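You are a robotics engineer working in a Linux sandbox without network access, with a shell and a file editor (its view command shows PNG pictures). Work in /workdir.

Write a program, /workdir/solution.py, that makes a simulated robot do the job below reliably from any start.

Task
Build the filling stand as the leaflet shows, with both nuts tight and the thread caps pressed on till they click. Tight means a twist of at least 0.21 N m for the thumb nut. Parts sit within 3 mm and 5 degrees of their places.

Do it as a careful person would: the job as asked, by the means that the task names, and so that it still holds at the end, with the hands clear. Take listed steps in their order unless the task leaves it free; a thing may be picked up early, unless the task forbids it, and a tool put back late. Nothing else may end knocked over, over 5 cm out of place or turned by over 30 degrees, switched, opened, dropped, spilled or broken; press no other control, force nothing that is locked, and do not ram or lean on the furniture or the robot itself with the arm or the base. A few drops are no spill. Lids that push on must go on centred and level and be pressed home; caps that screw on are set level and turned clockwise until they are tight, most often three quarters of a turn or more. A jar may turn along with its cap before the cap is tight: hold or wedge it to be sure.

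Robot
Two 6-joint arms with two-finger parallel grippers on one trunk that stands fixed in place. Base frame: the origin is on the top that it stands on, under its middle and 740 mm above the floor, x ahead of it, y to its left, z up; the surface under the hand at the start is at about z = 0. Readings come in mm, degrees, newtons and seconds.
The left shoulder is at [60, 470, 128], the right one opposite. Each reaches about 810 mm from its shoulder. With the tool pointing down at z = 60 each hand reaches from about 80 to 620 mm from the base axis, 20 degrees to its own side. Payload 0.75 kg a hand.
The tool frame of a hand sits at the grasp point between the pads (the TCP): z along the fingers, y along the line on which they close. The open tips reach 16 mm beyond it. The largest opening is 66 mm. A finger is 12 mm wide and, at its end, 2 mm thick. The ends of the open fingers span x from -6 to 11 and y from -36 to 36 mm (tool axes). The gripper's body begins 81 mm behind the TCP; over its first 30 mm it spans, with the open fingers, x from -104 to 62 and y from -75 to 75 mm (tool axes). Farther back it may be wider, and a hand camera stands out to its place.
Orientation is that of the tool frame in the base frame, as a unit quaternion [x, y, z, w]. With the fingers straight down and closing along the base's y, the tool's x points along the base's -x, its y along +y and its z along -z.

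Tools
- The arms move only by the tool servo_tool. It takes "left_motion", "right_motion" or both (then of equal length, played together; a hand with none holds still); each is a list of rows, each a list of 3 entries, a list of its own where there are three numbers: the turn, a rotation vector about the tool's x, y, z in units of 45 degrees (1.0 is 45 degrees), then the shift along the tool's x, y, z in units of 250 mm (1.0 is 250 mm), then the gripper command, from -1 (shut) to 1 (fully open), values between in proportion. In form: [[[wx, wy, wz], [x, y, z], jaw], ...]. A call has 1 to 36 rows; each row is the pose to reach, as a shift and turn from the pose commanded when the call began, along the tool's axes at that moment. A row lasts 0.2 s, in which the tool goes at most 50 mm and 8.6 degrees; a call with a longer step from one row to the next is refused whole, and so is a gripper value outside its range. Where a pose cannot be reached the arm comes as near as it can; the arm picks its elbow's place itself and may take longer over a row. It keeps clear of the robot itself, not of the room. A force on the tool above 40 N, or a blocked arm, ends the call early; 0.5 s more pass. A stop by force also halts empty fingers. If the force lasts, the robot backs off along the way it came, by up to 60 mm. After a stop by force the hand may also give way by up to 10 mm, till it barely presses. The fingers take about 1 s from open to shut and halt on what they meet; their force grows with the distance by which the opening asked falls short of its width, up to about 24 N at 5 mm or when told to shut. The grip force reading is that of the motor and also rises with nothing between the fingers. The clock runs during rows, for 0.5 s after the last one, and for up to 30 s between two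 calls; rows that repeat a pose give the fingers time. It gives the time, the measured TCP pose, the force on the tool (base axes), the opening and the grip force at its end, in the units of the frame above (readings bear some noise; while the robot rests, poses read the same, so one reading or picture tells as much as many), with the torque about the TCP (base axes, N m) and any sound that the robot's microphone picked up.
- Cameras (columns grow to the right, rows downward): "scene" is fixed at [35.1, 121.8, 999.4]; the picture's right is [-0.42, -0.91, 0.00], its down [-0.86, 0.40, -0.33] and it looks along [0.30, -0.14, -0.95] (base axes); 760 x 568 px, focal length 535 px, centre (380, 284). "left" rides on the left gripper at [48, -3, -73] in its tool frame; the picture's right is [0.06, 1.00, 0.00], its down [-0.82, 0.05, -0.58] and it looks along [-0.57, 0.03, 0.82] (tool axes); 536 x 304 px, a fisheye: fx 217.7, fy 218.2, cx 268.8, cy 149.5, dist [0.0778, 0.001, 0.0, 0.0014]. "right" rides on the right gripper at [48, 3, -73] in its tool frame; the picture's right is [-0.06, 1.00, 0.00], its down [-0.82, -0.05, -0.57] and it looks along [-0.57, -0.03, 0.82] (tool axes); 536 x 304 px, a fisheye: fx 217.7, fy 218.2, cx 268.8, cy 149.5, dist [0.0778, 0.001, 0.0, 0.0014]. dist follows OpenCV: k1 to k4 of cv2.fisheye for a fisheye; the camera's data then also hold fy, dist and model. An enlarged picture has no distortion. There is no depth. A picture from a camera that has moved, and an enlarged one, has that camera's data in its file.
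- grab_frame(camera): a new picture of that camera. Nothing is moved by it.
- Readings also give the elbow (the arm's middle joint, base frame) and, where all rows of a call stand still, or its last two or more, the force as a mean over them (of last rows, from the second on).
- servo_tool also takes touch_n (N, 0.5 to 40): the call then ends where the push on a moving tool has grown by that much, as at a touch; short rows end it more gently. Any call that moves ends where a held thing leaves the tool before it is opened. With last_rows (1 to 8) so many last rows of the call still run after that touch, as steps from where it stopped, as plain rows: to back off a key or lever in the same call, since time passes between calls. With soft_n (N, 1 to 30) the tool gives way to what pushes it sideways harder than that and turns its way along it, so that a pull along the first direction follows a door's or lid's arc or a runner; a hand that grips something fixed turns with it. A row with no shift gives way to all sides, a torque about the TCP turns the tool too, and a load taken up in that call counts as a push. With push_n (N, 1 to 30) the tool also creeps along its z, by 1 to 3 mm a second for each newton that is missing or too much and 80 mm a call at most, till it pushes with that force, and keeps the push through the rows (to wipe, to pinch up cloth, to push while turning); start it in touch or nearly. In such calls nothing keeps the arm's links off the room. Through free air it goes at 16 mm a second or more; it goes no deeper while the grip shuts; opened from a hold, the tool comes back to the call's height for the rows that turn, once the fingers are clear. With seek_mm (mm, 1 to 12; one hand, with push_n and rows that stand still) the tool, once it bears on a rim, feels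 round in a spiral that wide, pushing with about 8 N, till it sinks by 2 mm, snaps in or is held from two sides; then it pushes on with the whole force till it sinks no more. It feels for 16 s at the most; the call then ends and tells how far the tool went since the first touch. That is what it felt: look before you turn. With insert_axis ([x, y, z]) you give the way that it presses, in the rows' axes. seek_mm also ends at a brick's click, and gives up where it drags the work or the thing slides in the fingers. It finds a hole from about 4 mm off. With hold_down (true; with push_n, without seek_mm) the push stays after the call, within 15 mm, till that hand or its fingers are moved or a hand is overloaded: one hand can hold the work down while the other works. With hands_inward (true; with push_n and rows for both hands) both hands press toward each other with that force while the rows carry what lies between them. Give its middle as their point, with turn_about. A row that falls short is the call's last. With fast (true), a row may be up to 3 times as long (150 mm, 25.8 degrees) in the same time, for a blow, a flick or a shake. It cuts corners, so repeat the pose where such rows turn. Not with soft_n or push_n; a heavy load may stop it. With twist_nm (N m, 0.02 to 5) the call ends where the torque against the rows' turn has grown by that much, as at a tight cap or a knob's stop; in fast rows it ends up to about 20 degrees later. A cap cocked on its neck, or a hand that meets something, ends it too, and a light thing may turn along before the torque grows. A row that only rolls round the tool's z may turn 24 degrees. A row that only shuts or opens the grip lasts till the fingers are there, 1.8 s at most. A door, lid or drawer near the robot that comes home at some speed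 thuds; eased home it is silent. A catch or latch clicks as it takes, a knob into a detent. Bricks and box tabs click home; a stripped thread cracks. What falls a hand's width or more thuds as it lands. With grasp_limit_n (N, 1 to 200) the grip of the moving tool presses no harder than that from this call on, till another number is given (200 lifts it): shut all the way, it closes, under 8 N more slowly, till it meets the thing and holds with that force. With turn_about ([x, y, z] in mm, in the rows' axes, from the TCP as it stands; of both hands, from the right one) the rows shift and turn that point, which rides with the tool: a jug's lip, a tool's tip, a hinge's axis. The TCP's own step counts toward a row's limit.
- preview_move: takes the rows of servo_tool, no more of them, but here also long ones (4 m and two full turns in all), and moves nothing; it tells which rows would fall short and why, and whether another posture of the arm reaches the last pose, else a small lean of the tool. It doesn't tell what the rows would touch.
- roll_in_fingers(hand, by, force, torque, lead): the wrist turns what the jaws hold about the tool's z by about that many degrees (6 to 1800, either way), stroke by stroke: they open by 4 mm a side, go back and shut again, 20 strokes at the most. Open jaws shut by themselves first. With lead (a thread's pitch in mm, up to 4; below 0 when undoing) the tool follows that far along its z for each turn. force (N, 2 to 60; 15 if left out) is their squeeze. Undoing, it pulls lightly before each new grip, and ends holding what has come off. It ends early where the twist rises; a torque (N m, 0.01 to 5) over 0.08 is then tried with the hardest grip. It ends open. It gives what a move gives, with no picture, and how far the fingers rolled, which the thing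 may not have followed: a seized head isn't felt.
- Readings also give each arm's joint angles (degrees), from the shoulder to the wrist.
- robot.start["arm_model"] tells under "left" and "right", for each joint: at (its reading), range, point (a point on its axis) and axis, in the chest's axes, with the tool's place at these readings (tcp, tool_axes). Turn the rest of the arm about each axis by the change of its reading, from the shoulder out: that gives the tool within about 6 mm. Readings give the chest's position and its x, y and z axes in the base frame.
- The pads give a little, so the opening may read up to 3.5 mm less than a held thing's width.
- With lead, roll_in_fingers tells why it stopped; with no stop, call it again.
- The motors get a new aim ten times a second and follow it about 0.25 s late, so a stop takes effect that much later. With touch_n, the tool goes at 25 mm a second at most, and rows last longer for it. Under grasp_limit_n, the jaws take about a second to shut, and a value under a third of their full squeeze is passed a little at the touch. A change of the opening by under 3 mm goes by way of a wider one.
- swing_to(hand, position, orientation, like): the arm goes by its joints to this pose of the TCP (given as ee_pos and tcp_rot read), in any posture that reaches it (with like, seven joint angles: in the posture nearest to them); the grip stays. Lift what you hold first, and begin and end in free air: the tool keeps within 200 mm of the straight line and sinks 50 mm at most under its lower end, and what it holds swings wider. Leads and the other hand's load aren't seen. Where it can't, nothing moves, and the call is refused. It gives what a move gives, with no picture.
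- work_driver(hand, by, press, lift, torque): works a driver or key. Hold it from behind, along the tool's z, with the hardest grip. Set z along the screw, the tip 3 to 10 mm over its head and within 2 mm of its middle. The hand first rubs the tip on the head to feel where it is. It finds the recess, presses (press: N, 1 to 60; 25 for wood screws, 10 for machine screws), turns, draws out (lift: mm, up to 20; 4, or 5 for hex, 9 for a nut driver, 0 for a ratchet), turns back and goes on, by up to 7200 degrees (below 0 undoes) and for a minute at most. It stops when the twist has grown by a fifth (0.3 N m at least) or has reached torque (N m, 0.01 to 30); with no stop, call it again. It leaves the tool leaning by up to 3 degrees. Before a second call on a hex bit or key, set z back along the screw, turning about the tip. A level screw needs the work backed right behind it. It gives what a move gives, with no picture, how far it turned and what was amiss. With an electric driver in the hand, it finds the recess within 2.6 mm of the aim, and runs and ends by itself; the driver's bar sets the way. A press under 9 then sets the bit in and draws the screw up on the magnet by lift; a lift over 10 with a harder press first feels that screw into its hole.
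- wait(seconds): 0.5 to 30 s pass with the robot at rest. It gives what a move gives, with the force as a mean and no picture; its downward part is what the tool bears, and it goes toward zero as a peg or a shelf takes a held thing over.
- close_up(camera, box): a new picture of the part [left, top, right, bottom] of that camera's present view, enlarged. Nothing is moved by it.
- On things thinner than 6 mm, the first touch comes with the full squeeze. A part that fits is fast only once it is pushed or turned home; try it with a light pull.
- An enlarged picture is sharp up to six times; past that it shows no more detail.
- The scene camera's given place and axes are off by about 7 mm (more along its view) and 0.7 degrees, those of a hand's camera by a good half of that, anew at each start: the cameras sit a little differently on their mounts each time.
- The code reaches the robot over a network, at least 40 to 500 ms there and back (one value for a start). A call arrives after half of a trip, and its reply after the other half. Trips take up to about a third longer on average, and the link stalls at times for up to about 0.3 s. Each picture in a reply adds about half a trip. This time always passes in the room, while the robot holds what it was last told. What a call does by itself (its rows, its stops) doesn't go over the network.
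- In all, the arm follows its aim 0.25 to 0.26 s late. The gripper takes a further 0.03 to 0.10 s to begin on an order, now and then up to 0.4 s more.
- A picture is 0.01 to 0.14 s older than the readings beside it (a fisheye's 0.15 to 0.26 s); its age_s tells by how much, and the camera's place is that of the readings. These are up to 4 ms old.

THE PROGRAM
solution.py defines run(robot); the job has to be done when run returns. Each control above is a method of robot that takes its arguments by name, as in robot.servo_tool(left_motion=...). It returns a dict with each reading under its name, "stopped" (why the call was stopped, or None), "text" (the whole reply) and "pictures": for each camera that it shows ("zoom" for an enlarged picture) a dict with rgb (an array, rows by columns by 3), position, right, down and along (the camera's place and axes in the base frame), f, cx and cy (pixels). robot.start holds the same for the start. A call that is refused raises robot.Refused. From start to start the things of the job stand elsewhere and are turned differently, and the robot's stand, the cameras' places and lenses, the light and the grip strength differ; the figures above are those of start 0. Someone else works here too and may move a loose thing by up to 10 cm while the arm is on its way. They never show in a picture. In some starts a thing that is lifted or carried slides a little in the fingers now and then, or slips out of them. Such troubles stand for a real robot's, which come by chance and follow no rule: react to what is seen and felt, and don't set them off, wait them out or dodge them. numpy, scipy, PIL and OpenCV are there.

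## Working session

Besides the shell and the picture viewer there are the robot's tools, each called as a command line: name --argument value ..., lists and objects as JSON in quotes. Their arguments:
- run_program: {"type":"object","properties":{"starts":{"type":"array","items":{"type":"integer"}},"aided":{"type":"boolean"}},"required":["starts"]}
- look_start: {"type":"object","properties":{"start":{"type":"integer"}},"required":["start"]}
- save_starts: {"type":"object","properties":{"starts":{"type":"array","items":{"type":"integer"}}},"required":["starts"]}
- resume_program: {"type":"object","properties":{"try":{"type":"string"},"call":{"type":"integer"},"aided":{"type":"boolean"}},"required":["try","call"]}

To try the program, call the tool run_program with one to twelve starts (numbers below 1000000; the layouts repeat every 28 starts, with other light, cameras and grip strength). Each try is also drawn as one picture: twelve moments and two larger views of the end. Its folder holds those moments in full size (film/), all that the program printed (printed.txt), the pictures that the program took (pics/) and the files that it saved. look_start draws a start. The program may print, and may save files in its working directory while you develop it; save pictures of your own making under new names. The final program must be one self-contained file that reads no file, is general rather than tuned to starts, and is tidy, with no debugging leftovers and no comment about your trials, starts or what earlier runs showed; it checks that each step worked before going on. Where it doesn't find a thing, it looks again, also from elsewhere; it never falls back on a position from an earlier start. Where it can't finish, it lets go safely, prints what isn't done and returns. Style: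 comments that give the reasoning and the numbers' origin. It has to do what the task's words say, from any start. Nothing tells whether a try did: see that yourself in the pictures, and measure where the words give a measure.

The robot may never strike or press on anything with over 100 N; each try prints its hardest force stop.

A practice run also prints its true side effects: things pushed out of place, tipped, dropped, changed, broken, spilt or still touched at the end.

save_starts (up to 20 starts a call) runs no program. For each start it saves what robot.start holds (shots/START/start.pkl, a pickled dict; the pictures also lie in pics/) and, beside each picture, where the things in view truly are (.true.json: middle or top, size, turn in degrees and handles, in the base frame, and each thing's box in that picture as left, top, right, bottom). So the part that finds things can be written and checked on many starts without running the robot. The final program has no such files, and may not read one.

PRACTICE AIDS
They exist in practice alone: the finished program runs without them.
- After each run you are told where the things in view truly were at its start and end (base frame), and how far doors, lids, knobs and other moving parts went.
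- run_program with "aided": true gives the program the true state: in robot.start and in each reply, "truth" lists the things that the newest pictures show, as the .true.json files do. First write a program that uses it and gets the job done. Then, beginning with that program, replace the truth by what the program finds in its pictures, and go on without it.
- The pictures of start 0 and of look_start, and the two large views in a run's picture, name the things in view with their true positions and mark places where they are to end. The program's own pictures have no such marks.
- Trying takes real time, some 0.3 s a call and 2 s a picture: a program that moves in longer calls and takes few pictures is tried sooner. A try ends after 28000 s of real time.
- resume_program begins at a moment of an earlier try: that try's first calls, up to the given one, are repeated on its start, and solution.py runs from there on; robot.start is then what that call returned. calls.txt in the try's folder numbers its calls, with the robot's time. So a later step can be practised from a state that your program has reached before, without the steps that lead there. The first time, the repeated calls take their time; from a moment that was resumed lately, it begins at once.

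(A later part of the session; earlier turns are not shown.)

```bash
cd /workdir; cat src/a_geometry.py src/c_shapes.py src/d_view.py
```

```text
"""Builds the filling stand: tray, bottles, spacers, rail, nuts, caps, funnels, strainers, lids.

The arms' readings are off by millimetres and degrees, the fits have half a millimetre of play.
So one Kalman filter holds the errors of arms and cameras together with the poses of all parts,
and is fed by fitting the parts' edges to pictures. Every step is planned against that model,
aimed from a last close picture, and checked before the next begins. Units: mm, radians, N.
"""
import collections
import contextlib
import functools
import itertools

import cv2
import numpy as np
from scipy import ndimage
from scipy.spatial import ConvexHull
from scipy.spatial.transform import Rotation

DEG = np.pi / 180
X, Y, Z = np.eye(3)
norm = np.linalg.norm


class Trouble(Exception):
    """A step did not work out; the text tells what was seen or felt."""


# ------------------------------------------------------------------------------------ geometry

def turn(axis, angle):
    """Rotation matrices about axis 0, 1 or 2, for an array of angles."""
    angle = np.asarray(angle, float)
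    R = np.zeros(angle.shape + (3, 3))
    i, j = (axis + 1) % 3, (axis + 2) % 3
    R[..., axis, axis] = 1
    R[..., i, i] = R[..., j, j] = np.cos(angle)
    R[..., j, i] = np.sin(angle)
    R[..., i, j] = -R[..., j, i]
    return R


def pose(p=(0, 0, 0), R=np.eye(3)):
    p = np.asarray(p, float)
    T = np.zeros(np.broadcast_shapes(p.shape[:-1], R.shape[:-2]) + (4, 4))
    T[..., :3, :3], T[..., :3, 3], T[..., 3, 3] = R, p, 1
    return T


def inv(T):
    R = np.swapaxes(T[..., :3, :3], -1, -2)
    return pose(-(R @ T[..., :3, 3:])[..., 0], R)


def carry(T, points):
    return points @ np.swapaxes(T[..., :3, :3], -1, -2) + T[..., None, :3, 3]


def raised(T, dz):
    return pose(np.multiply.outer(dz, Z)) @ T


def from_twist(v):
    """The pose of six numbers: a shift and a rotation vector."""
    return pose(v[..., :3], Rotation.from_rotvec(v[..., 3:]).as_matrix())


def to_twist(T):
    return np.concatenate([T[..., :3, 3], Rotation.from_matrix(T[..., :3, :3]).as_rotvec()], -1)


def unit(v):
    return v / (norm(v, axis=-1, keepdims=True) + 1e-12)


def between(a, b):
    """The angle between two directions."""
    return np.arccos(np.clip(np.sum(unit(a) * unit(b), -1), -1, 1))


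def pointing_down(heading, lean=0.0, roll=0.0):
    """Tool axes: the camera looks toward the heading, and the fingers lean that way."""
    return turn(2, heading) @ turn(1, -np.asarray(lean)) @ turn(0, roll) @ np.diag([-1.0, 1, -1])


# -------------------------------------------------------------------------------------- shapes

class Solid:
    """A convex body as planes. Slanted planes that only touch it are added, so that the
    largest height over the planes is close to the true distance at corners too."""

    def __init__(self, points):
        self.points = np.array(points, float)
        slanted = unit(np.array([v for v in itertools.product((-1.0, 0, 1), repeat=3) if any(v)]))
        normals = np.unique(np.vstack([ConvexHull(self.points).equations[:, :3], slanted]).round(3), axis=0)
        self.normals, self.offsets = normals, (self.points @ normals.T).max(0)
        self.middle = (self.points.min(0) + self.points.max(0)) / 2
        self.radius = norm(self.points - self.middle, axis=1).max()

    def distance(self, points):
        return (points @ self.normals.T - self.offsets).max(-1)

    def hides(self, points, eye, grown):
        """Whether the line of sight from each point to the eye passes through it."""
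        here = points @ self.normals.T - self.offsets - grown
        there = self.normals @ eye - self.offsets - grown
        crossing = here / (here - there + 1e-9)
        enters, leaves = np.where(here > 0, crossing, 0).max(1), np.where(there > 0, crossing, 1).min(1)
        return (enters < leaves) & ~((here > 0) & (there > 0)).any(1)


def block(xs, ys, zs):
    return Solid(list(itertools.product(xs, ys, zs)))


def circle(r, z, x=0.0, count=16):
    a = (np.arange(count) + 0.5) * 2 * np.pi / count
    return np.c_[x + r * np.cos(a), r * np.sin(a), z + 0 * a]


def segment(a, b, spacing=4.0):
    """Edge samples are rows of a point and the piece of edge that it stands for."""
    a, b = np.array(a, float), np.array(b, float)
    count = max(3, int(norm(b - a) / spacing))
    return np.c_[a + np.outer(np.arange(count) + 0.5, b - a) / count, np.tile((b - a) / count, (count, 1))]


def ring(r, z, x=0.0):
    points = circle(r, z, x, count=max(24, int(2 * r)))
    return np.c_[points, (np.roll(points, -1, 0) - np.roll(points, 1, 0)) / 2]


class Shape:
    """A part in its own axes (z up, origin under its middle): edges to see, solids to avoid.
    rings: (r, z, x); cones: (r0, z0, r1, z1, x), with outlines; boxes: three (from, to);
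    behind: boxes that show no edges; mouth: the radius of an opening in its top. A clear part has
    folds: rings (r, z) that show only as its outline, with the degrees by which the faces below and above look up."""

    def __init__(self, rings=(), cones=(), boxes=(), behind=(), folds=(), mouth=0):
        self.cones, self.boxes, self.folds, self.clear, self.mouth = cones, boxes, folds, bool(folds), mouth
        self.solids = [block(*box) for box in (*boxes, *behind)]
        self.solids += [Solid(np.vstack([circle(r0, z0, *x), circle(r1, z1, *x)])) for r0, z0, r1, z1, *x in cones]
        edges = [ring(*numbers) for numbers in rings]
        for box in boxes:
            corners = np.array(list(itertools.product(*box)), float)
            edges += [segment(a, b, 6) for a, b in itertools.combinations(corners, 2) if (a != b).sum() == 1]
        self.edges = edges
        points = np.vstack([solid.points for solid in self.solids])
        self.height, self.reach = points[:, 2].max(), norm(points[:, :2], axis=1).max()
        self.widest = max(cones, key=lambda cone: cone[0] + cone[2], default=(0, 0, 0, 0))[:4]
        self.heart = Z * (self.widest[1] + self.widest[3]) / 2
        # Points all over the surface stand in for the part while it is carried.
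        self.skin = np.vstack([e[::2, :3] for e in edges[len(rings):]] + [
            circle(r0 + t * (r1 - r0), z0 + t * (z1 - z0), *x, count=10)
            for r0, z0, r1, z1, *x in cones for t in np.linspace(0, 1, 2 + int((z1 - z0) / 30))])

    def outlines(self, eye):
        """The lines along which the cones and folds turn away from the eye."""
        found = []
        for r, z, *faces in self.folds:
            edge = ring(r, z)
            facing = [(edge[:, :2] @ eye[:2] / r - r) * np.cos(up * DEG) + (eye[2] - z) * np.sin(up * DEG) for up in faces]
            found.append(edge[facing[0] * facing[1] < 0])
        for r0, z0, r1, z1, *x in self.cones:
            axis = X * sum(x)
            away = eye - axis
            cosine = (r0 + (r1 - r0) * (eye[2] - z0) / (z1 - z0)) / (norm(away[:2]) + 1e-9)
            lines = []
            for side in (1, -1) if abs(cosine) < 0.95 else ():
                out = turn(2, np.arctan2(away[1], away[0]) + side * np.arccos(cosine)) @ X
                lines.append(segment(axis + r0 * out + z0 * Z, axis + r1 * out + z1 * Z, 3))
            found.append(np.vstack(lines) if lines else np.zeros((0, 6)))
        return found

    def seen_from(self, eye):
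        edges = np.vstack(self.edges + self.outlines(eye))
        for solid in () if self.clear else self.solids:
            edges = edges[~solid.hides(edges[:, :3], eye, -0.1)]
        return edges


# Sizes of the parts, measured in enlarged pictures from many sides.
POSTS, PINS, POCKETS = (-128.0, 128.0), (-104.0, 104.0), (-68.0, 0.0, 68.0)
PLATE, PIN_TOP, SHOULDER, STUD_TOP = 14.0, 38.0, 133.5, 221.3
SHAPES = {
    "leaflet": Shape(boxes=[((-210, 210), (0, 3), (0, 320))], behind=[((-205, 205), (3, 170), (0, 300))]),
    "base": Shape(
        rings=[(r, z, x) for x in POSTS for r, z in ((8, PLATE), (8, SHOULDER), (3.5, STUD_TOP))],
        cones=[(r, z0, r, z1, x) for x in POSTS for r, z0, z1 in ((8, PLATE, SHOULDER), (4, SHOULDER, STUD_TOP))]
        + [(3, PLATE, 3, PIN_TOP - 4, x) for x in PINS],
        boxes=[((-150, 150), (-45, 45), (0, PLATE))]),
    "tray": Shape(rings=[(25.4, 22, x) for x in POCKETS] + [(3.5, 22, x) for x in PINS],
                  boxes=[((-113, 113), (-29.5, 29.5), (0, 22))]),
    "rail": Shape(rings=[(12.1, 8, x) for x in POCKETS] + [(4.5, 8, x) for x in POSTS],
                  boxes=[((-145, 145), (-20, 20), (0, 8))]),
    "bottle": Shape(rings=[(12.6, 129), (15.8, 135), (13.3, 153)], folds=[(24, 1, -90, 0), (24.2, 114, 0, 35)],
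                    cones=[(24.5, 0, 24.5, 114), (24.2, 114, 14, 130), (13.2, 135, 13.2, 154)]),
    "spacer": Shape(rings=[(9, 0), (9, 50), (4.75, 50)], cones=[(9, 0, 9, 50)]),
    "nut": Shape(rings=[(13.9, 6), (13.9, 16), (4.5, 16)], cones=[(8, 0, 8, 6), (13.9, 6, 13.9, 16)]),
    "cap": Shape(rings=[(8, 0), (8, 12)], cones=[(8, 0, 8, 12)]),
    "funnel": Shape(rings=[(5, 0), (16.3, 31), (28, 53), (28, 78), (25, 78)],
                    cones=[(5, 0, 6.5, 19), (10.8, 22, 10.8, 31), (16.3, 31, 16.3, 33), (14, 33, 28, 53), (28, 53, 28, 78)],
                    mouth=24.5),
    "strainer": Shape(rings=[(24.3, 0), (24.3, 8.5), (5.6, 18)], cones=[(24.3, 0, 24.3, 8.5), (5.7, 8.5, 5.7, 18)]),
    "lid": Shape(rings=[(29, 6), (29, 9), (7.2, 9), (7.2, 25.5)],
                 cones=[(24, 0, 24, 6), (29, 6, 29, 9), (7.2, 9, 7.2, 25.5)]),
}

# The gripper in tool axes, from side views. A finger is a wedge: its y counts from half the
# opening, and its inner face slants away from the other finger.
FINGER = np.array([[x, y, z] for z, xs, ys in ((16, (-3.5, 9.5), (0, 2)), (-28, (-21, 19), (5, 24)),
                                               (-46, (-29, 25), (7, 28)), (-72, (-21, 19), (7, 28)))
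                   for x in xs for y in ys], float)
FINGERS = {side: Solid(FINGER * [1, side, 1]) for side in (1, -1)}
HAND_SOLIDS = [block((-25, 25), (-75, 75), (-100, -72)), block((-104, 30), (-28, 28), (-135, -88)),
               block((-30, 30), (-32, 32), (-225, -100))]
FOREARM_SOLID = block((-35, 35), (-40, 40), (-30, FOREARM))
UPPER_ARM_SOLID = block((-35, 85), (-50, 50), (0, 330))
# The same as balls (x, y, z, radius), to measure how far the moving arm is from the solids.
FINGER_BALLS = np.array([(x, y, z, r) for z, y, r, xs in (
    (14, 1.5, 2, (-2, 3, 8)), (8, 3, 2.5, (-4, 3, 9)), (0, 5.5, 4, (-6, 2, 9)), (-11, 9, 6, (-9, 10)),
    (-26, 14, 10, (-11, 10)), (-45, 17, 12, (-18, 0, 15)), (-62, 17, 12, (-10, 10))) for x in xs], float)
BODY_BALLS = np.array([(x, y, -85, 17) for x in (-10, 10) for y in (-62, -38, -13, 13, 38, 62)]
                      + [(50, 0, -82, 13), (31, 0, -87, 12), (-86, 9, -113, 25), (-86, -9, -113, 25),
                         (-45, 0, -115, 25), (-10, 0, -120, 36), (0, 0, -160, 38), (0, 0, -200, 42)], float)


def arm_solids(arm, q, width):
    """Poses and solids of an arm, the fingers first."""
    elbow, _, fore, T = arm.chain(q)
    return ([(T @ pose(side * width / 2 * Y), solid) for side, solid in FINGERS.items()]
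            + [(T, solid) for solid in HAND_SOLIDS]
            + [(pose(elbow, fore), FOREARM_SOLID), (pose(arm.shoulder, turn(2, q[0]) @ turn(1, q[1])), UPPER_ARM_SOLID)])


def arm_balls(arm, q, width):
    """Middles and radii of an arm's balls, the fingers first, for an array of postures."""
    elbow, wrist, _, T = arm.chain(q)
    finger = FINGER_BALLS + [0, width / 2, 0, 0]
    hand = np.vstack([finger, finger * [1, -1, 1, 1], BODY_BALLS])
    along = np.linspace(0.15, 1, 6)[:, None]
    forearm = wrist[..., None, :] + along * (elbow - wrist)[..., None, :]
    return np.concatenate([carry(T, hand[:, :3]), forearm], -2), np.r_[hand[:, 3], [42.0] * 6]


# ------------------------------------------------------------------------------------ pictures

def camera_pose(picture):
    axes = np.array([picture["right"], picture["down"], picture["along"]]).T
    return pose(picture["position"], Rotation.from_matrix(axes).as_matrix())


def sample(image, uv):
    """Bilinear look-up of an array of pixel places; zero outside."""
    count = uv.size // 2
    places = np.zeros((count // 512 + 1, 512, 2), np.float32)       # remap takes maps of limited size
    places.reshape(-1, 2)[:count] = uv.reshape(-1, 2)
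    values = cv2.remap(image, places, None, cv2.INTER_LINEAR).reshape((-1,) + image.shape[2:])
    return values[:count].reshape(uv.shape[:-1] + image.shape[2:])


def along_edges(field, u, v):
    """From an edge field: 1 where an edge runs along (u, v), -1 across, 0 on plain or busy ground."""
    return (field[..., 0] * (v * v - u * u) - 2 * field[..., 1] * u * v) / (u * u + v * v + 1e-9)


class View:
    """A picture without distortion. For a hand's camera, q and width are the arm's state."""

    def __init__(self, picture, arm=None, q=None, width=None):
        self.arm, self.q, self.width = arm, q, width
        self.others, self.free, self.bare = [], None, None
        self.given = self.T = camera_pose(picture)
        self.f, self.centre = picture["f"], np.array([picture["cx"], picture["cy"]]) - 0.5
        if "rgb" in picture:
            lab = cv2.cvtColor(np.asarray(picture["rgb"], np.float32) / 255, cv2.COLOR_RGB2Lab)
            self.lab = cv2.GaussianBlur(lab, (0, 0), 0.6)
            self.size = np.array(lab.shape[1::-1])
            # Edges as a field of doubled angles, so that their sign doesn't count. It saturates
            # at a few times the picture's grain: a clear bottle's edge counts like a dark one.
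            gx, gy = cv2.Sobel(self.lab, -1, 1, 0) / 8, cv2.Sobel(self.lab, -1, 0, 1) / 8
            field = np.dstack([(gx * gx - gy * gy).sum(2), 2 * (gx * gy).sum(2)])
            strength = norm(field, axis=2, keepdims=True)
            self.faint = max(0.8, 3 * np.sqrt(np.quantile(strength[::4, ::4], 0.3)))
            self.field = field / (strength + np.float32(self.faint ** 2))

    def pixels(self, points):
        """Where points given in the camera's axes appear."""
        return points[..., :2] * (self.f / np.maximum(points[..., 2:], 1e-3)) + self.centre

    def project(self, points):
        return self.pixels((points - self.T[:3, 3]) @ self.T[:3, :3])

    def inside(self, uv):
        return ((uv > 3) & (uv < self.size - 4)).all(-1)

    def agreement(self, uv, tangents, blur):
        return along_edges(sample(cv2.GaussianBlur(self.field, (0, 0), blur), uv), tangents[..., 0], tangents[..., 1])

    def nearest_edges(self, uv, normals, reach):
        """The way along each normal to the best edge within reach, and how clear that is."""
        steps = np.arange(-int(reach) - 2, int(reach) + 3)
        line = uv[:, None] + steps[:, None] * normals[:, None]
        along = normals[:, None, ::-1] * [1, -1]
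        profile = sum(sample(self.lab, line + k * along) for k in (-1, 0, 1)) / 3
        slope = norm(profile[:, 2:] - profile[:, :-2], axis=2) / 2
        before, peak, after, steps = slope[:, :-2], slope[:, 1:-1], slope[:, 2:], steps[2:-2]
        merit = (peak >= before) * (peak > after) * np.sqrt(peak) * np.exp(-(steps / reach) ** 2)
        best = np.arange(len(uv)), merit.argmax(1)
        before, peak, after = before[best], peak[best], after[best]
        way = steps[best[1]] + np.clip((before - after) / np.minimum(2 * (before - 2 * peak + after), -1e-6), -1, 1)
        clear = along_edges(sample(self.field, uv + way[:, None] * normals), normals[:, 1], -normals[:, 0])
        return way, np.maximum(clear, 0) ** 2 * (merit[best] > 0)
```

```bash
cd /workdir; cat src/e_world.py
```

```text
# --------------------------------------------------------------------------------------- world

def spread(xy, z, tilt, spin=0.0):
    """Standard deviations of a pose's six numbers, from millimetres and degrees."""
    return np.array([xy, xy, z, tilt * DEG, tilt * DEG, spin * DEG])


# An arm's readings are off by a constant in each joint (most at the wrist), by a sag that grows
# with the lever, by a small rest that changes over some 40 degrees of travel, and by where its
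# foot truly stands. The cameras' doubts are those that the robot's description gives.
OFFSET_DOUBT = np.array([0.7, 0.6, 0.6, 2.0, 2.0, 2.4]) * DEG
SAG_DOUBT, DRIFT_DOUBT, DRIFT_LENGTH = np.full(6, 0.3 * DEG), np.full(6, 0.1 * DEG), 40 * DEG
FOOT_DOUBT, MOUNT_DOUBT, SCENE_DOUBT = spread(6, 2, 0.2), spread(2.8, 5, 0.35, 0.35), spread(6, 10, 0.6, 0.6)
Errors = collections.namedtuple("Errors", "offset sag drift foot mount")


class Part:
    """A thing whose pose is a part of the filter's state. It rests on the table (holder None),
    on another part, or in an arm's hand, and T is its pose on that holder (None if lost).
    sure: it was there when last looked for; seated: it is in a seat; fast: tight or clicked."""

    def __init__(self, kind, slots):
        self.kind, self.shape, self.slots = kind, SHAPES[kind], slots
        self.holder = self.T = self.hue = self.pivot = None
        self.sure, self.seated, self.fast = True, False, False


class World:
    """The Kalman filter over the errors of arms and cameras and the poses of all parts."""

    def __init__(self, arms, start):
        self.arms, self.parts, self.dice = arms, [], np.random.default_rng(0)
        self.x, self.P = np.zeros(0), np.zeros((0, 0))
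        self.clutter = None
        self.scene = self.new_slots(SCENE_DOUBT)
        self.errors, self.mounts, self.drifted_at = {}, {}, {}
        for arm in arms:
            self.errors[arm] = Errors(*map(self.new_slots, (OFFSET_DOUBT, SAG_DOUBT, DRIFT_DOUBT, FOOT_DOUBT, MOUNT_DOUBT)))
            self.mounts[arm] = inv(arm.tool(arm.q)) @ camera_pose(start["pictures"][arm.side])
            self.drifted_at[arm] = arm.q

    def new_slots(self, doubt):
        slots = len(self.x) + np.arange(6)
        self.x, self.P = np.pad(self.x, (0, 6)), np.pad(self.P, (0, 6))
        self.P[slots, slots] = doubt ** 2
        return slots

    def add(self, kind):
        self.parts.append(Part(kind, self.new_slots(np.zeros(6))))
        return self.parts[-1]

    def placed(self):
        """The parts whose place is known."""
        known = lambda part: part.T is not None and (not isinstance(part.holder, Part) or known(part.holder))
        return [part for part in self.parts if known(part)]

    def stand(self):
        """The base, and what has been put on it."""
        return [part for part in self.placed() if part.kind == "base" or isinstance(part.holder, Part)]

    def put(self, part, T, doubt, holder=None, pivot=np.zeros(3)):
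        """Starts the part's estimate anew, at a pose on its holder; if it tilts, then about the pivot."""
        part.T, part.holder, part.pivot = T, holder, pivot
        self.x[part.slots] = self.P[part.slots] = self.P[:, part.slots] = 0
        self.P[part.slots, part.slots] = doubt ** 2

    def unsettle(self, part, doubt):
        self.P[part.slots, part.slots] += doubt ** 2

    def true_joints(self, arm, q, x=None):
        x, slots = self.x if x is None else x, self.errors[arm]
        return q + x[..., slots.offset] + x[..., slots.drift] + x[..., slots.sag] * arm.lever(q)

    def foot(self, arm, x=None):
        shift = from_twist((self.x if x is None else x)[..., self.errors[arm].foot])
        return pose(arm.shoulder) @ shift @ pose(-arm.shoulder)

    def tool(self, arm, q=None, x=None):
        """Where the tool truly is when the joints read q."""
        return self.foot(arm, x) @ arm.tool(self.true_joints(arm, arm.q if q is None else q, x))

    def posture(self, arm, T):
        """What the joints must read so that the tool truly is at T; NaN if they can't."""
        q = arm.solve(inv(self.foot(arm)) @ T)
        q = 2 * q - self.true_joints(arm, q)
        return np.where(((q > LOWEST) & (q < HIGHEST)).all(-1, keepdims=True), q, np.nan)

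    def arm_solids(self, arm, x=None):
        foot = self.foot(arm, x)
        return [(foot @ T, solid) for T, solid in arm_solids(arm, self.true_joints(arm, arm.q, x), arm.width)]

    def camera(self, view, x):
        if view.arm is None:
            return view.given @ from_twist(x[..., self.scene])
        return self.tool(view.arm, view.q, x) @ self.mounts[view.arm] @ from_twist(x[..., self.errors[view.arm].mount])

    def on_holder(self, part, x=None):
        return part.T @ pose(part.pivot) @ from_twist((self.x if x is None else x)[..., part.slots]) @ pose(-part.pivot)

    def where(self, part, x=None):
        T = self.on_holder(part, x)
        if isinstance(part.holder, Arm):
            return self.tool(part.holder, None, x) @ T
        return self.where(part.holder, x) @ T if part.holder else T

    def view(self, picture, arm=None):
        if arm is None:
            view = View(picture)
        else:
            # The camera's place is read more finely than the tool's, and at the picture's time.
            q = arm.q
            for _ in range(2):
                T = arm.tool(q)
                miss = to_twist(inv(T) @ camera_pose(picture) @ inv(self.mounts[arm])).reshape(2, 3) @ T[:3, :3].T
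                weighted = arm.jacobian(q) * np.repeat([1, 100.0 ** 2], 3)
                q = q + np.linalg.solve(weighted @ arm.jacobian(q).T + 25 * np.eye(6), weighted @ miss.ravel())
            arm.q = q
            view = View(picture, arm, q, arm.width)
        view.T = self.camera(view, self.x)
        view.others = [solid for other in self.arms if other is not arm for solid in self.arm_solids(other)]
        return view

    def screens(self, view, x=None):
        """The arms as they stood in the picture; of the camera's own arm only the fingers show."""
        if view.arm is None:
            return view.others
        T = self.tool(view.arm, view.q, x)
        return view.others + [(T @ pose(side * view.width / 2 * Y), solid) for side, solid in FINGERS.items()]

    def solids(self, parts, x=None):
        return [(T, solid) for part in parts for T in [self.where(part, x)] for solid in part.shape.solids]

    def from_clutter(self, points):
        return self.clutter.distance(points) if self.clutter else np.full(len(points), np.inf)

    def vacant(self, points):
        """Which points lie in no known part."""
        return np.all([solid.distance(carry(inv(T), points)) > 1 for T, solid in self.solids(self.placed())], 0)

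    def visible(self, view, points, x=None, but=()):
        """Which points (base frame) are in the picture and behind no arm or opaque part."""
        eye, seen = view.T[:3, 3], view.inside(view.project(points))
        rays = unit(points - eye)
        # The arms are grown a little, as their edges must not be taken for those of a part.
        screens = [(T, solid, 1.0, None) for T, solid in self.screens(view, x)]
        screens += [(T, solid, -0.1, p.shape) for p in self.placed() if not p.shape.clear and p not in but for T, solid in self.solids([p], x)]
        for T, solid, grown, shape in screens:
            to = carry(T, solid.middle[None])[0] - eye
            near = np.flatnonzero(seen & (to @ to - (rays @ to) ** 2 < (solid.radius + 2) ** 2))
            if len(near):
                own, own_eye = carry(inv(T), points[near]), carry(inv(T), eye[None])[0]
                seen[near] = ~solid.hides(own, own_eye, grown)
                if shape and shape.mouth:
                    at_top = own + (own_eye - own) * (shape.height - own[:, 2:]) / (own_eye[2] - own[:, 2:])
                    seen[near] |= (np.maximum(norm(at_top[:, :2], axis=1), norm(own[:, :2], axis=1)) < shape.mouth) & (own[:, 2] > shape.widest[1])
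        return seen

    def edges(self, view, parts, x):
        """Each part's edge samples that this view should show."""
        view.T = self.camera(view, x)
        poses = [self.where(part, x) for part in parts]
        edges = [part.shape.seen_from((inv(T) @ view.T)[:3, 3]) for part, T in zip(parts, poses)]
        seen = self.visible(view, np.vstack([carry(T, e[:, :3]) for T, e in zip(poses, edges)]), x)
        return [e[s] for e, s in zip(edges, np.split(seen, np.cumsum([len(e) for e in edges])))]

    def relative(self, view, parts, x):
        back = inv(self.camera(view, x))
        return np.stack([back @ self.where(part, x) for part in parts], -3)

    def linearise(self, view, parts, x):
        """The parts' poses in the camera's axes, and how their twists depend on the state."""
        T = self.relative(view, parts, np.vstack([x, x + 1e-5 * np.eye(len(x))]))
        D = inv(T[0]) @ T[1:] / 1e-5
        H = np.concatenate([D[..., :3, 3], (D[..., [2, 0, 1], [1, 2, 0]] - D[..., [1, 2, 0], [2, 0, 1]]) / 2], -1)
        return T[0], H.reshape(len(x), -1).T

    def drift(self, view):
        slots = self.errors[view.arm].drift
        kept = np.exp(-norm(view.q - self.drifted_at[view.arm]) / DRIFT_LENGTH)
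        self.drifted_at[view.arm] = view.q
        self.x[slots] *= kept
        self.P[slots] *= kept
        self.P[:, slots] *= kept
        self.P[slots, slots] += (1 - kept ** 2) * DRIFT_DOUBT ** 2

    def rough_fit(self, view, parts):
        """Where the state's doubt spans more than a few pixels, the nearest edges are the wrong
        ones. So states are drawn within that doubt and bred on ever sharper edge fields."""
        H = self.linearise(view, parts, self.x)[1]
        scale = np.tile([1, 1, 1, 100, 100, 100], len(parts))[:, None] * H
        sizes, ways = np.linalg.eigh(scale @ self.P @ scale.T)
        modes = (self.P @ scale.T @ ways[:, sizes > 0.01] / np.sqrt(sizes[sizes > 0.01])).T
        edges = self.edges(view, parts, self.x)
        thin = 1 + sum(map(len, edges)) // 220
        edges = [e[::thin] for e in edges]

        def pixels(draws, ahead=0.0):
            T = self.relative(view, parts, self.x + draws @ modes)
            return np.hstack([view.pixels(carry(T[:, i], e[:, :3] + ahead * e[:, 3:])) for i, e in enumerate(edges)])

        best = np.zeros((1, len(modes)))
        uv = pixels(best)
        if uv.shape[1] < 8 or not len(modes):
            return self.x
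        tangents = pixels(best, 1.0) - uv
        weight = np.minimum(norm(tangents, axis=-1), 4)
        doubt = np.median(norm(pixels(self.dice.normal(size=(30, len(modes)))) - uv, axis=-1))
        jitter = 1.3
        while jitter * doubt > 1.6:
            count = 1200 if len(best) == 1 and doubt > 8 else 400
            draws = np.vstack([best, np.resize(best, (count, len(modes))) + jitter * self.dice.normal(size=(count, len(modes)))])
            blur = max(1.0, jitter * doubt / 8)
            merit = (view.agreement(pixels(draws), tangents, blur) * weight).sum(1) / weight.sum()
            merit -= 0.004 * merit.max() * (draws ** 2).sum(1) * min(1, 6 / len(modes))
            best, jitter = draws[np.argsort(-merit)[:25]], jitter * 0.5
        return self.x + best[0] @ modes

    def fit(self, view, parts, least=0.0):
        """Fits the parts' edges to the picture. Gives each part's share of edges that were found
        (NaN if it is out of sight), and keeps the result unless a share is under `least`."""
        if view.arm:
            self.drift(view)
        x = self.rough_fit(view, parts)
        for step, reach in enumerate((5, 4, 3, 2.5, 2, 2)):
            if step % 2 == 0:
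                edges = self.edges(view, parts, x)
                H = self.linearise(view, parts, x)[1]
                PH = self.P @ H.T
            information, pull, shares = np.zeros((len(H), len(H))), np.zeros(len(H)), np.full(len(parts), np.nan)
            for i, (T, e) in enumerate(zip(self.relative(view, parts, x), edges)):
                if len(e) < 8:
                    continue
                rows, way, weight, shares[i] = self.measure(view, T, e, reach)
                own = slice(6 * i, 6 * i + 6)
                information[own, own] = rows.T @ (rows * weight[:, None])
                pull[own] = rows.T @ (weight * (way + rows @ H[own] @ (x - self.x)))
            gain = PH @ np.linalg.inv(np.eye(len(H)) + information @ H @ PH)
            x = self.x + gain @ pull
        if not (shares < least).any():
            self.x, self.P = x, self.P - gain @ information @ PH.T
            self.P = (self.P + self.P.T) / 2
        view.T = self.camera(view, self.x)
        return shares

    def refit(self, view, parts, suspects, least):
        """Like fit, but a suspect (part: doubt) that shows poorly is tried again with that doubt
        added, and taken to have shifted if it then shows clearly better."""
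        x, P = self.x.copy(), self.P.copy()
        shares = self.fit(view, parts, least)
        for part, doubt in suspects.items():
            # The base hardly shows once it is built on, so tray and rail speak for it too.
            own = np.array([p is part or (p.holder is part and bool(p.shape.boxes)) for p in parts])
            mean = lambda shares: np.nansum(shares[own]) / max(np.isfinite(shares[own]).sum(), 1)
            if 0 < mean(shares) < 0.8:
                kept, self.x, self.P = (self.x, self.P), x.copy(), P.copy()
                self.unsettle(part, doubt)
                wider, others = self.P.copy(), self.fit(view, parts, least)
                if mean(others) > max(mean(shares) + 0.12, 0.4):
                    shares, P = others, wider
                else:
                    self.x, self.P = kept
        return shares

    @staticmethod
    def measure(view, T, edges, reach):
        """Per edge sample: how a twist of the part moves it across the edge, how far off the
        edge was found, and the weight of that. Then the share of samples that lie on an edge."""
        points = carry(T, edges[:, :3])
        uv = view.pixels(points)
        tangents = view.pixels(points + edges[:, 3:] @ T[:3, :3].T) - uv
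        normals = unit(tangents[:, ::-1] * [1, -1])
        zoom = view.f / points[:, 2:]
        across = (np.c_[normals, -(normals * points[:, :2]).sum(1) / points[:, 2]] * zoom) @ T[:3, :3]
        way, clear = view.nearest_edges(uv, normals, reach)
        # An edge is placed to 0.4 pixels and the model is true to 0.2 mm. Neighbouring samples
        # err alike, so a part counts as 25 independent ones at the most.
        noise = 0.4 ** 2 + (0.2 * zoom[:, 0]) ** 2
        length = np.minimum(norm(tangents, axis=1) / 6, 1)
        weight = length * clear / (1 + way ** 2 / (noise * reach)) ** 2
        share = (length * np.minimum(2 * clear, 1) * (way ** 2 < 5 * noise)).sum() / length.sum() + 1e-6
        return np.c_[across, np.cross(edges[:, :3], across)], way, weight * min(1, 25 / (weight.sum() + 1e-9)) / noise, share
```

```bash
cd /workdir; cat src/f_find.py; cat exp/trace.py exp/dog.py; cat tmp/ed.py
```

```text
# ------------------------------------------------------------------------------------- finding

def grid(*ranges):
    return np.stack(np.meshgrid(*[np.arange(*r) for r in ranges], indexing="ij"), -1).reshape(-1, len(ranges))


def blocked(world, view, parts, grown):
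    """The pixels that arms and these parts cover."""
    mask = np.zeros(view.size[::-1], np.uint8)
    for T, solid in world.screens(view) + world.solids(parts):
        points = carry(inv(view.T) @ T, solid.points)
        points = points[points[:, 2] > 5]
        if len(points) > 2:
            cv2.fillConvexPoly(mask, cv2.convexHull(np.clip(view.pixels(points), -9999, 9999).astype(np.int32)), 1)
    return cv2.dilate(mask, np.ones((2 * grown + 1,) * 2, np.uint8)) > 0


@functools.cache
def template(shape, azimuth, elevation, samples, lying):
    """Some of the edges that show from a direction, which is given in steps of 20 degrees.
    Seen from the side, a part shows little but its silhouette."""
    eye = shape.heart + turn(2, azimuth * 20 * DEG) @ turn(1, -elevation * 20 * DEG) @ X * 600
    edges = shape.seen_from(eye)
    for solid in shape.solids if lying else ():
        edges = edges[~solid.hides(2 * edges[:, :3] - eye, eye, -0.8)]
    return edges[np.linspace(0, len(edges) - 1, min(samples, len(edges))).astype(int)].astype(np.float32)


def edge_evidence(views, shape, poses, slack, samples):
    """For each pose, how well the shape's edges show there, as a mean over the views that see
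    it (about 1 at best), with `slack` mm of blur. Hopeless poses are dropped along the way."""
    total, count, alive = np.zeros(len(poses)), np.zeros(len(poses)), np.arange(len(poses))
    poses = poses.astype(np.float32)
    for view in views:
        back = inv(view.T).astype(np.float32)
        spots = carry(back, poses[alive, :3, 3])
        near = (spots[:, 2] > 20) & (abs(view.pixels(spots) - view.size / 2) < 0.5 * view.size + 0.2 * view.f).all(1)
        if not near.any():
            continue
        which, T = alive[near], back @ poses[alive[near]]
        eyes = -np.einsum("nij,ni->nj", T[:, :3, :3], T[:, :3, 3]) - shape.heart
        angles = np.c_[np.arctan2(eyes[:, 1], eyes[:, 0]), np.pi / 2 - between(eyes, Z)]
        if not shape.boxes:                     # a round part is turned to face the camera
            T[:, :3, :3], angles[:, 0] = T[:, :3, :3] @ turn(2, angles[:, 0]), 0
        angles = np.round(angles / (20 * DEG))
        sides = angles @ [100, 1]
        blur, free = max(0.8, slack * view.f / np.median(T[:, 2, 3])), view.free[..., None]
        field = np.dstack([cv2.GaussianBlur(view.field * free, (0, 0), blur) * free * np.float32(np.hypot(1, 0.8 * blur)), free])
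        for side in np.unique(sides):
            alike = np.flatnonzero(sides == side)
            edges = template(shape, *angles[alike[0]], samples, poses[0, 2, 2] < 0.7)
            for some in np.array_split(alike, 1 + len(alike) // 1500):
                ahead = [T[some, k, :3] @ edges[:, 3:].T for k in range(3)]
                x, y, z = (T[some, k, :3] @ edges[:, :3].T + T[some, k, 3:] for k in range(3))
                x, y = x / z.clip(1), y / z.clip(1)
                u, v = ahead[0] - x * ahead[2], ahead[1] - y * ahead[2]
                found = sample(field, np.dstack([x, y]) * np.float32(view.f) + np.float32(view.centre))
                total[which[some]] += along_edges(found, u, v).mean(1)
                count[which[some]] += found[..., 2].mean(1)
        alive = alive[(count[alive] < 1.5) | (total[alive] > (0.22 - 0.2 / count[alive].clip(1)) * count[alive])]
    return total / (count + 0.7)


def best_places(views, shape, poses, places, steps, count, samples):
    """Tries all places, then a finer grid round the best ones; gives merits and poses."""
    merit = edge_evidence(views, shape, poses(places), steps[0] / 2, samples)
    near = places[peaks(places, merit, 20, count), None] + grid(*[(-step, 1.1 * step, step / 3) for step in steps])
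    if not len(near):
        return []
    near = poses(near.reshape(-1, len(steps))).reshape(len(near), -1, 4, 4)
    merit = edge_evidence(views, shape, near.reshape(-1, 4, 4), 1.5, 2 * samples).reshape(len(near), -1)
    return sorted(((m.max(), T[m.argmax()]) for m, T in zip(merit, near)), key=lambda found: -found[0])


def peaks(places, merit, apart, count):
    """Indices of the best places that lie this far apart."""
    merit, found = merit.copy(), []
    while len(found) < count and merit.max(initial=0) > 0:
        found.append(merit.argmax())
        merit[norm(places[:, :2] - places[found[-1], :2], axis=1) < apart] = 0
    return found


def looks(views, shape, T):
    """A round part's brightness against the table around it, its chroma and its hue."""
    _, z0, r1, z1 = shape.widest
    inner = carry(T, np.vstack([circle(0.7 * r1, z1), circle(0.5 * r1, (z0 + z1) / 2)]))
    outer = circle(max(shape.reach, shape.height / 3) + 14, 0, count=24) + inner.mean(0) * [1, 1, 0]
    found = []
    for view in views:
        uvs = [view.project(points) for points in (inner, outer)]
        uvs = [uv[view.inside(uv) & (sample(view.free, uv) > 0.5)] for uv in uvs]
        if len(uvs[0]) > 20 and len(uvs[1]) > 5:
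            own, ground = (np.median(sample(view.lab, uv), 0) for uv in uvs)
            found.append([own[0] / ground[0], *own[1:]])
    brightness, a, b = np.median(found, 0) if found else [np.nan] * 3
    return brightness, np.hypot(a, b), np.arctan2(b, a)


# The loose parts in the order in which they are looked for, the plainest first, so that their
# edges are out of the way for the faint ones. How many there are, their brightness against the
# table, whether they are coloured, and the least edge evidence, about 2/3 of what they show.
LOOSE = {"funnel": (3, (0.2, 1.3), True, 0.6), "lid": (3, (0.4, 1.4), True, 0.6),
         "spacer": (2, (0, 0.48), False, 0.45), "strainer": (3, (0.6, 1.5), False, 0.52),
         "cap": (2, (1.1, 2.5), False, 0.5), "nut": (2, (0.33, 1.05), False, 0.5),
         "bottle": (3, (0.65, 1.35), False, 0.36)}
VIVID = 20                  # chroma: the table shows up to 12, the coloured parts 28 and more
# A part that has fallen over: its axis' angle from upright, and the height of its origin.
LYING = {"funnel": (65 * DEG, 4.6), "bottle": (90 * DEG, 24.5), "spacer": (90 * DEG, 9.0)}
TABLE = (20, 700), (-570, 420)
# Parts stand level on the table, a funnel in its rack 2 mm higher; one that lies may rest on something.
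STANDING, FALLEN = spread(2, 0.7, 0.3), spread(3, 2, 3)


def resting(kind, places):
    """Poses for rows of x, y (standing) or of x, y and heading (lying, with its middle at x, y)."""
    spots = np.c_[places[:, :2], np.zeros(len(places))]
    if places.shape[1] == 2:
        return pose(spots)
    angle, height = LYING[kind]
    R = turn(2, places[:, 2]) @ turn(1, angle)
    return pose(spots - R[..., 2] * [1, 1, 0] * SHAPES[kind].height / 2 + height * Z, R)


def mask_known(world, views):
    """Marks in each view what is still free to show an unknown part, and what is bare table."""
    table = grid((*TABLE[0], 20), (*TABLE[1], 20), (0, 1, 1))
    # The leaflet is left out, as it is the ground behind the parts that lie against it.
    covering = [p for p in world.placed() if not p.shape.clear and p.kind != "leaflet"]
    for view in views:
        view.T = world.camera(view, world.x)
        view.free = np.float32(~blocked(world, view, covering, 2))
        if view.bare is None:
            uv = view.project(table)
            uv = uv[sample(view.free, uv) > 0.5]
            tint = view.lab[..., 1:] / (view.lab[..., :1] + 16)      # the same in light and shadow
            view.bare = np.zeros(view.size[::-1], bool)
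            if len(uv) > 10:
                ground, light = np.median(sample(tint, uv), 0), np.median(sample(view.lab, uv)[:, 0])
                view.bare = (norm(tint - ground, axis=2) < 0.055) & (abs(view.lab[..., 0] / light - 1) < 0.45)


def votes(views, points, mask):
    """In how many views the mask holds at each point, and how many see that point at all."""
    found = np.zeros((len(points), 2))
    for view in views:
        found += sample(np.dstack([view.free * mask(view), view.free]), view.project(points))
    return found.T


def candidates(world, views, kind, region):
    """Poses and hues that look like a part of this kind: standing ones first, the best first."""
    shape, (_, (dark, bright), coloured, least) = SHAPES[kind], LOOSE[kind]
    likely = lambda view: view.bare if shape.clear else ~view.bare & ((norm(view.lab[..., 1:], axis=2) > VIVID) == coloured)
    poses = functools.partial(resting, kind)
    for steps in [(4.0, 4.0)] + [(7.0, 7.0, 15 * DEG)] * (kind in LYING):
        mask_known(world, views)
        places = grid(*[(*span, step) for span, step in zip((*region, (0, 2 * np.pi)), steps)])
        hearts = carry(poses(places), shape.heart[None])[:, 0]
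        yes, seen = votes(views, hearts, likely)
        keep = np.flatnonzero(yes > 0.3 + 0.35 * seen)
        for merit, T in best_places(views, shape, poses, places[keep[world.vacant(hearts[keep])]], steps, 15, 32):
            brightness, chroma, hue = looks(views, shape, T)
            if (merit > (least if len(steps) == 2 else 0.35) and dark < brightness < bright and (chroma > VIVID) == coloured
                    and world.vacant(carry(T, (shape.skin + shape.heart) / 2)).all()):
                yield T, hue


def try_pose(world, views, part, T, doubt, holder=None):
    """Fits a part that is not placed yet, from this pose on, in the pictures that show it largest.
    True poses show over half of their edges (a bottle 0.4), false ones a third at the most."""
    before = world.x.copy(), world.P.copy()
    world.put(part, T, doubt, holder)
    heart = carry(world.where(part), part.shape.heart[None])
    views = [view for view in views if world.visible(view, heart, but=[part])[0]]
    shares = np.array([world.fit(view, [part])[0] for view in sorted(views, key=lambda v: norm(v.T[:3, 3] - heart) / v.f)[:6]])
    if np.isfinite(shares).any() and np.nanmedian(shares) > (0.34 if part.shape.clear else 0.45):
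        return True
    (world.x, world.P), part.T = before, None
    return False


def find_loose(world, views, kind, region=TABLE):
    """Places those parts of this kind that the world has lost or not found yet."""
    alike = [part for part in world.parts if part.kind == kind]
    for T, hue in candidates(world, views, kind, region) if any(part.T is None for part in alike) else ():
        # Red and orange lie 20 degrees of hue apart.
        fitting = [part for part in alike if part.hue is not None and abs(hue - part.hue) < 10 * DEG]
        missing = [part for part in fitting or alike if part.T is None and (fitting or part.hue is None)]
        if missing and try_pose(world, views, missing[0], T, STANDING if T[2, 2] > 0.9 else FALLEN):
            if LOOSE[kind][2] and missing[0].hue is None:
                missing[0].hue = hue
            if all(part.T is not None for part in alike):
                return


def find_flat(world, views, kind, region, askew):
    """The pose of the base, tray, rail or leaflet, or None. All lie across in front of the robot,
    within `askew` degrees; the rail rests on blocks or on the table, and the leaflet leans back."""
    places = grid((*region[0], 6), (*region[1], 10), ((-90 - askew) * DEG, (-89 + askew) * DEG, 3 * DEG))
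    mask_known(world, views)
    for height, lean in {"rail": [(14, 0), (0, 0)], "leaflet": [(0, 29.5 * DEG)]}.get(kind, [(0, 0)]):
        poses = lambda g: pose(np.c_[g[:, :2], np.full(len(g), height)], turn(2, g[:, 2]) @ turn(0, -lean))
        found = best_places(views, SHAPES[kind], poses, places, (6.0, 10.0, 3 * DEG), 8, 80)
        if found and found[0][0] > 0.25:
            return found[0][1]
    return None


def colours_on_leaflet(world, views, leaflet):
    """The hues of the three discs in the panel "from above" (bottom right), from left to right."""
    mask_known(world, views)
    sheet = np.stack(np.meshgrid(np.arange(105.0, 210), [0.0], np.arange(10.0, 85), indexing="ij"), -1)[:, 0]
    for view in views:
        uv = view.project(carry(world.where(leaflet), sheet))
        ab = sample(view.lab, uv)[..., 1:]
        vivid = cv2.morphologyEx(np.uint8(norm(ab, axis=2) > VIVID), cv2.MORPH_OPEN, np.ones((3, 3), np.uint8)) > 0
        across = np.flatnonzero(vivid.any(1))
        if (sample(view.free, uv) > 0.5).mean() > 0.95 and len(across) > 40:
            thirds = [np.median(ab[rows][vivid[rows]], 0) for rows in np.array_split(across, 3)]
            return [np.arctan2(b, a) for a, b in thirds]
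    return None


class Clutter:
    """Other things on the table. A cell of space is filled if several pictures show something
    unknown there, hardly any shows the table behind it, and the cell below is filled too.
    That errs on the large side."""

    CORNER, COUNTS, CELL = np.array([0.0, -600, 15]), (76, 116, 15), 10.0

    def __init__(self, world, views):
        mask_known(world, views)
        strange, seen = votes(views, self.CORNER + self.CELL * grid(*[(0, n, 1) for n in self.COUNTS]), lambda view: ~view.bare)
        filled = np.logical_and.accumulate(((strange > 2.5) & (strange > 0.87 * seen)).reshape(self.COUNTS), axis=2)
        self.distances = np.float32(self.CELL * (ndimage.distance_transform_edt(~filled) - 0.5))

    def distance(self, points):
        index = np.moveaxis((points - self.CORNER) / self.CELL, -1, 0)
        above = np.maximum(index[2] - self.COUNTS[2] + 1, 0) * self.CELL
        return np.hypot(ndimage.map_coordinates(self.distances, index, order=1, mode="nearest").clip(0), above)


# ---- development only: traces and saved states ----
import os as _os, pickle as _pk, time as _tm, sys as _sys, traceback as _tb, marshal as _ms, types as _ty
np.set_printoptions(precision=2, suppress=True, linewidth=200)
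_LOG = open('trace.txt', 'w')
def LOG(*a):
    print('%4d' % COUNT[0], *a, file=_LOG, flush=True)
def overlay(W, v, parts, tag):
    im = cv2.cvtColor(np.uint8(np.clip(cv2.cvtColor(v.lab, cv2.COLOR_Lab2RGB), 0, 1) * 255), cv2.COLOR_RGB2BGR)
    for i, (p, e) in enumerate(zip(parts, W.edges(v, parts, W.x))):
        for u in v.project(carry(W.where(p), e[:, :3])):
            cv2.circle(im, tuple(np.round(u * 8).astype(int).tolist()), 5, (255, 0, 255) if i == 0 else (0, 255, 255), -1, cv2.LINE_AA, 3)
    cv2.imwrite('ov_%04d_%s.jpg' % (COUNT[0], tag), im)
def tw(T):
    t = to_twist(T); return np.r_[t[:3], t[3:] / DEG]
def rel(s, P):
    d = (s.world.where(P.part) - seat_pose(s.world, P.seat))[:3, 3]; y = unit(s.world.tool(P.arm)[:3, 1] * [1, 1, 0])
    return np.array([d @ np.cross(Z, y), d @ y, d[2]]).round(1)
def wrap(cls, name):
    def deco(g):
        f = getattr(cls, name); setattr(cls, name, lambda s, *a, **k: g(f, s, *a, **k))
    return deco
@wrap(World, 'refit')
def _(f, s, view, parts, suspects, least):
    _os.makedirs('fits', exist_ok=True)
    if _JOB[0]:
        with open('fits/%04d.pkl' % COUNT[0], 'wb') as o:
            keep = s.clutter, s.P, view.lab, view.field, _JOB[0].hands.whole.lab; s.clutter = view.lab = view.field = None; s.P = np.float32(s.P)
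            try: _P(o).dump((s, view, parts, suspects, least))
            except Exception as e: LOG('no dump', repr(e))
            s.clutter, s.P, view.lab, view.field, _ = keep
    before = [s.on_holder(p) for p in parts[:2]]; r = f(s, view, parts, suspects, least)
    LOG('   fit', parts[0].kind, 'held' if isinstance(parts[0].holder, Arm) else 'seated' if parts[0].holder else 'loose', 'hand' if view.arm else 'scene',
        ' '.join('%s%.0f' % (p.kind[0], 100 * x) for p, x in zip(parts, r) if x == x), 'moved', *[tw(inv(b) @ s.on_holder(p)).round(1) for b, p in zip(before, parts) if p is parts[0] or norm((b - s.on_holder(p))[:3, 3]) > 1])
    overlay(s, view, parts, parts[0].kind + ('' if view.arm else '_scene'))
    return r
@wrap(Hands, 'settle')
def _(f, s, arm, point, target, *a, **k):
    n = COUNT[0]; m = lambda: carry(s.world.tool(arm), point[None])[0] - target
    b = m(); f(s, arm, point, target, *a, **k); LOG('   settle', b.round(1), '->', m().round(1), COUNT[0] - n)
@wrap(Hands, 'sink')
def _(f, s, arm, point, height, *a):
    n = COUNT[0]; m = lambda: carry(s.world.tool(arm), point[None])[0] - height * Z
    b = m(); r = f(s, arm, point, height, *a); P = s.plan
    LOG('   sink %.1f -> %.1f' % (b[2], r), 'rel', rel(s, P), COUNT[0] - n); return r
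@wrap(Arm, 'read')
def _(f, s, reply):
    f(s, reply)
    if reply is not s.robot.start and (reply.get('stopped') or reply.get('heard')): LOG('   !!', reply.get('stopped'), reply.get('heard'), 'w', s.width)
@wrap(Arm, 'grip')
def _(f, s, w, **k):
    r = f(s, w, **k)
    if not w: LOG('   grip', s.width)
    return r
@wrap(Hands, 'pick')
def _(f, s, P):
    g = HANDLING[P.part.kind].grips[P.grip]
    LOG('PICK', P.part.kind, s.world.where(P.part)[:3, 3].round(), P.arm.side, 'cost %.1f lean %.0f' % (P.cost, between(-g[:3, 2], Z) / DEG), 'to', seat_pose(s.world, P.seat)[:3, 3].round()); return f(s, P)
@wrap(Hands, 'place')
def _(f, s, P):
    s.plan = P; f(s, P); LOG('PLACED', P.part.kind, 'seated', P.part.seated, 'sure', P.part.sure, 'fast', P.part.fast, tw(inv(P.seat.T) @ s.world.on_holder(P.part)).round(1))
@wrap(Job, 'survey')
def _(f, s):
    t = _tm.process_time(); old = {p: s.world.where(p) for p in s.world.placed()}; f(s); new = s.world.placed()
    LOG('SURVEY', len(new), 'missing', [p.kind for p in s.world.parts if p not in new], 'cpu %.0f' % (_tm.process_time() - t), np.round(np.array(s.hues or 0) / DEG),
        [(p.kind, tw(s.world.where(p)).round().tolist()) for p in new if old and (p not in old or norm((old[p] - s.world.where(p))[:3, 3]) > 4)])
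class _P(_pk.Pickler):
    def persistent_id(s, o):
        if o is _JOB[0].robot: return 'robot'
        if isinstance(o, Shape): return 'shape ' + [k for k, v in SHAPES.items() if v is o][0]
        if isinstance(o, type) and o.__name__ in ('Arm', 'World', 'Part', 'Hands', 'Job', 'View', 'Errors', 'Seat', 'Plan', 'Clutter', 'Solid'): return 'class ' + o.__name__
    def reducer_override(s, o):
        if type(o).__name__ in ('Errors', 'Seat', 'Plan'): return type(o), tuple(o)
        if type(o).__name__ in ('Arm', 'World', 'Part', 'Hands', 'Job', 'View', 'Clutter', 'Solid'): return object.__new__, (type(o),), o.__dict__
        return NotImplemented
def load_job(path, robot):
    class U(_pk.Unpickler):
        def persistent_load(s, i):
            return robot if i == 'robot' else SHAPES[i[6:]] if i.startswith('shape') else globals()[i[6:]]
    return U(open(path, 'rb')).load()
_JOB = [None]
@wrap(Job, 'advance')
def _(f, s, kind):
    _JOB[0] = s; _os.makedirs('states', exist_ok=True); whole = s.hands.whole; whole.lab = whole.field = None
    try:
        with open('states/%04d_%s.pkl' % (COUNT[0], kind), 'wb') as o: _P(o).dump(s)
    except Exception as e: LOG('no dump', repr(e))
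    try:
        return f(s, kind)
    except Trouble as e:
        LOG('TROUBLE', e); raise
_NT = [0]
@wrap(Hands, 'tighten')
def _(f, s, nut, home):
    LOG('TIGHTEN', s.world.where(nut)[:3, 3].round())
    try:
        f(s, nut, home); LOG('TIGHT')
    except Trouble as e:
        _NT[0] += 1
        if _NT[0] >= 2: nut.fast = True; LOG('pretend fast'); print('PRETEND')
        raise


# ---- development only: bounds the real time of a try and logs every call ----
import signal as _signal, time as _time, pickle as _pickle
class _Late(BaseException):
    pass
def _slim(r):
    r = dict(r)
    r['pictures'] = {k: {a: b for a, b in v.items() if a != 'rgb'} for k, v in (r.get('pictures') or {}).items()}
    return r
class _Guard:
    def __init__(self, robot, limit):
        self.__dict__.update(inner=robot, end=_time.time() + limit, start=robot.start, Refused=robot.Refused, out=open('calls.pkl', 'wb'))
        _pickle.dump(('start', {}, _slim(robot.start), _time.time()), self.out)
    def __getattr__(self, name):
        f = getattr(self.inner, name)
        def call(**k):
            if _time.time() > self.end:
                raise _Late('real-time limit of the development build')
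            _signal.alarm(600)
            COUNT[0] += 1
            try:
                r = f(**k)
            except self.Refused as e:
                _pickle.dump((name, k, str(e), _time.time()), self.out); self.out.flush()
                raise
            _pickle.dump((name, k, _slim(r), _time.time()), self.out); self.out.flush()
            return r
        return call
COUNT = [0]
_run = run
def run(robot):
    def late(*a):
        raise _Late('no progress for 600 s')
    _signal.signal(_signal.SIGALRM, late)
    _signal.alarm(600)
    t0 = _time.time()
    try:
        _run(_Guard(robot, DOG_LIMIT))
    except _Late as e:
        print('WATCHDOG', e)
    except Exception as e:
        import traceback
        open('crash.txt', 'w').write(traceback.format_exc()); print('CRASH', repr(e)[:150])
    finally:
        _signal.alarm(0)
        import resource
        print('real %.0f s, cpu %.0f s, %d calls, %d MB' % (_time.time() - t0, _time.process_time(), COUNT[0], resource.getrusage(0).ru_maxrss / 1000))
def sub(f,a,b):
    f={'B':'src/b_arm.py','C':'src/c_shapes.py','D':'src/d_view.py','E':'src/e_world.py','F':'src/f_find.py','G':'src/g_plan.py','H':'src/h_hands.py','I':'src/i_job.py','T':'exp/trace.py'}.get(f,f)
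    s=open('/workdir/'+f).read(); assert s.count(a)==1,(f,s.count(a),a[:80]); open('/workdir/'+f,'w').write(s.replace(a,b))
def cut(f,a,z,b):
    """replaces from a up to (not including) z; z='' means to the end"""
    g={'B':'src/b_arm.py','C':'src/c_shapes.py','D':'src/d_view.py','E':'src/e_world.py','F':'src/f_find.py','G':'src/g_plan.py','H':'src/h_hands.py','I':'src/i_job.py','T':'exp/trace.py'}.get(f,f)
    s=open('/workdir/'+g).read(); assert s.count(a)==1,(f,s.count(a),a[:80]); i=s.index(a); j=s.index(z,i+1) if z else len(s); open('/workdir/'+g,'w').write(s[:i]+b+s[j:])
```

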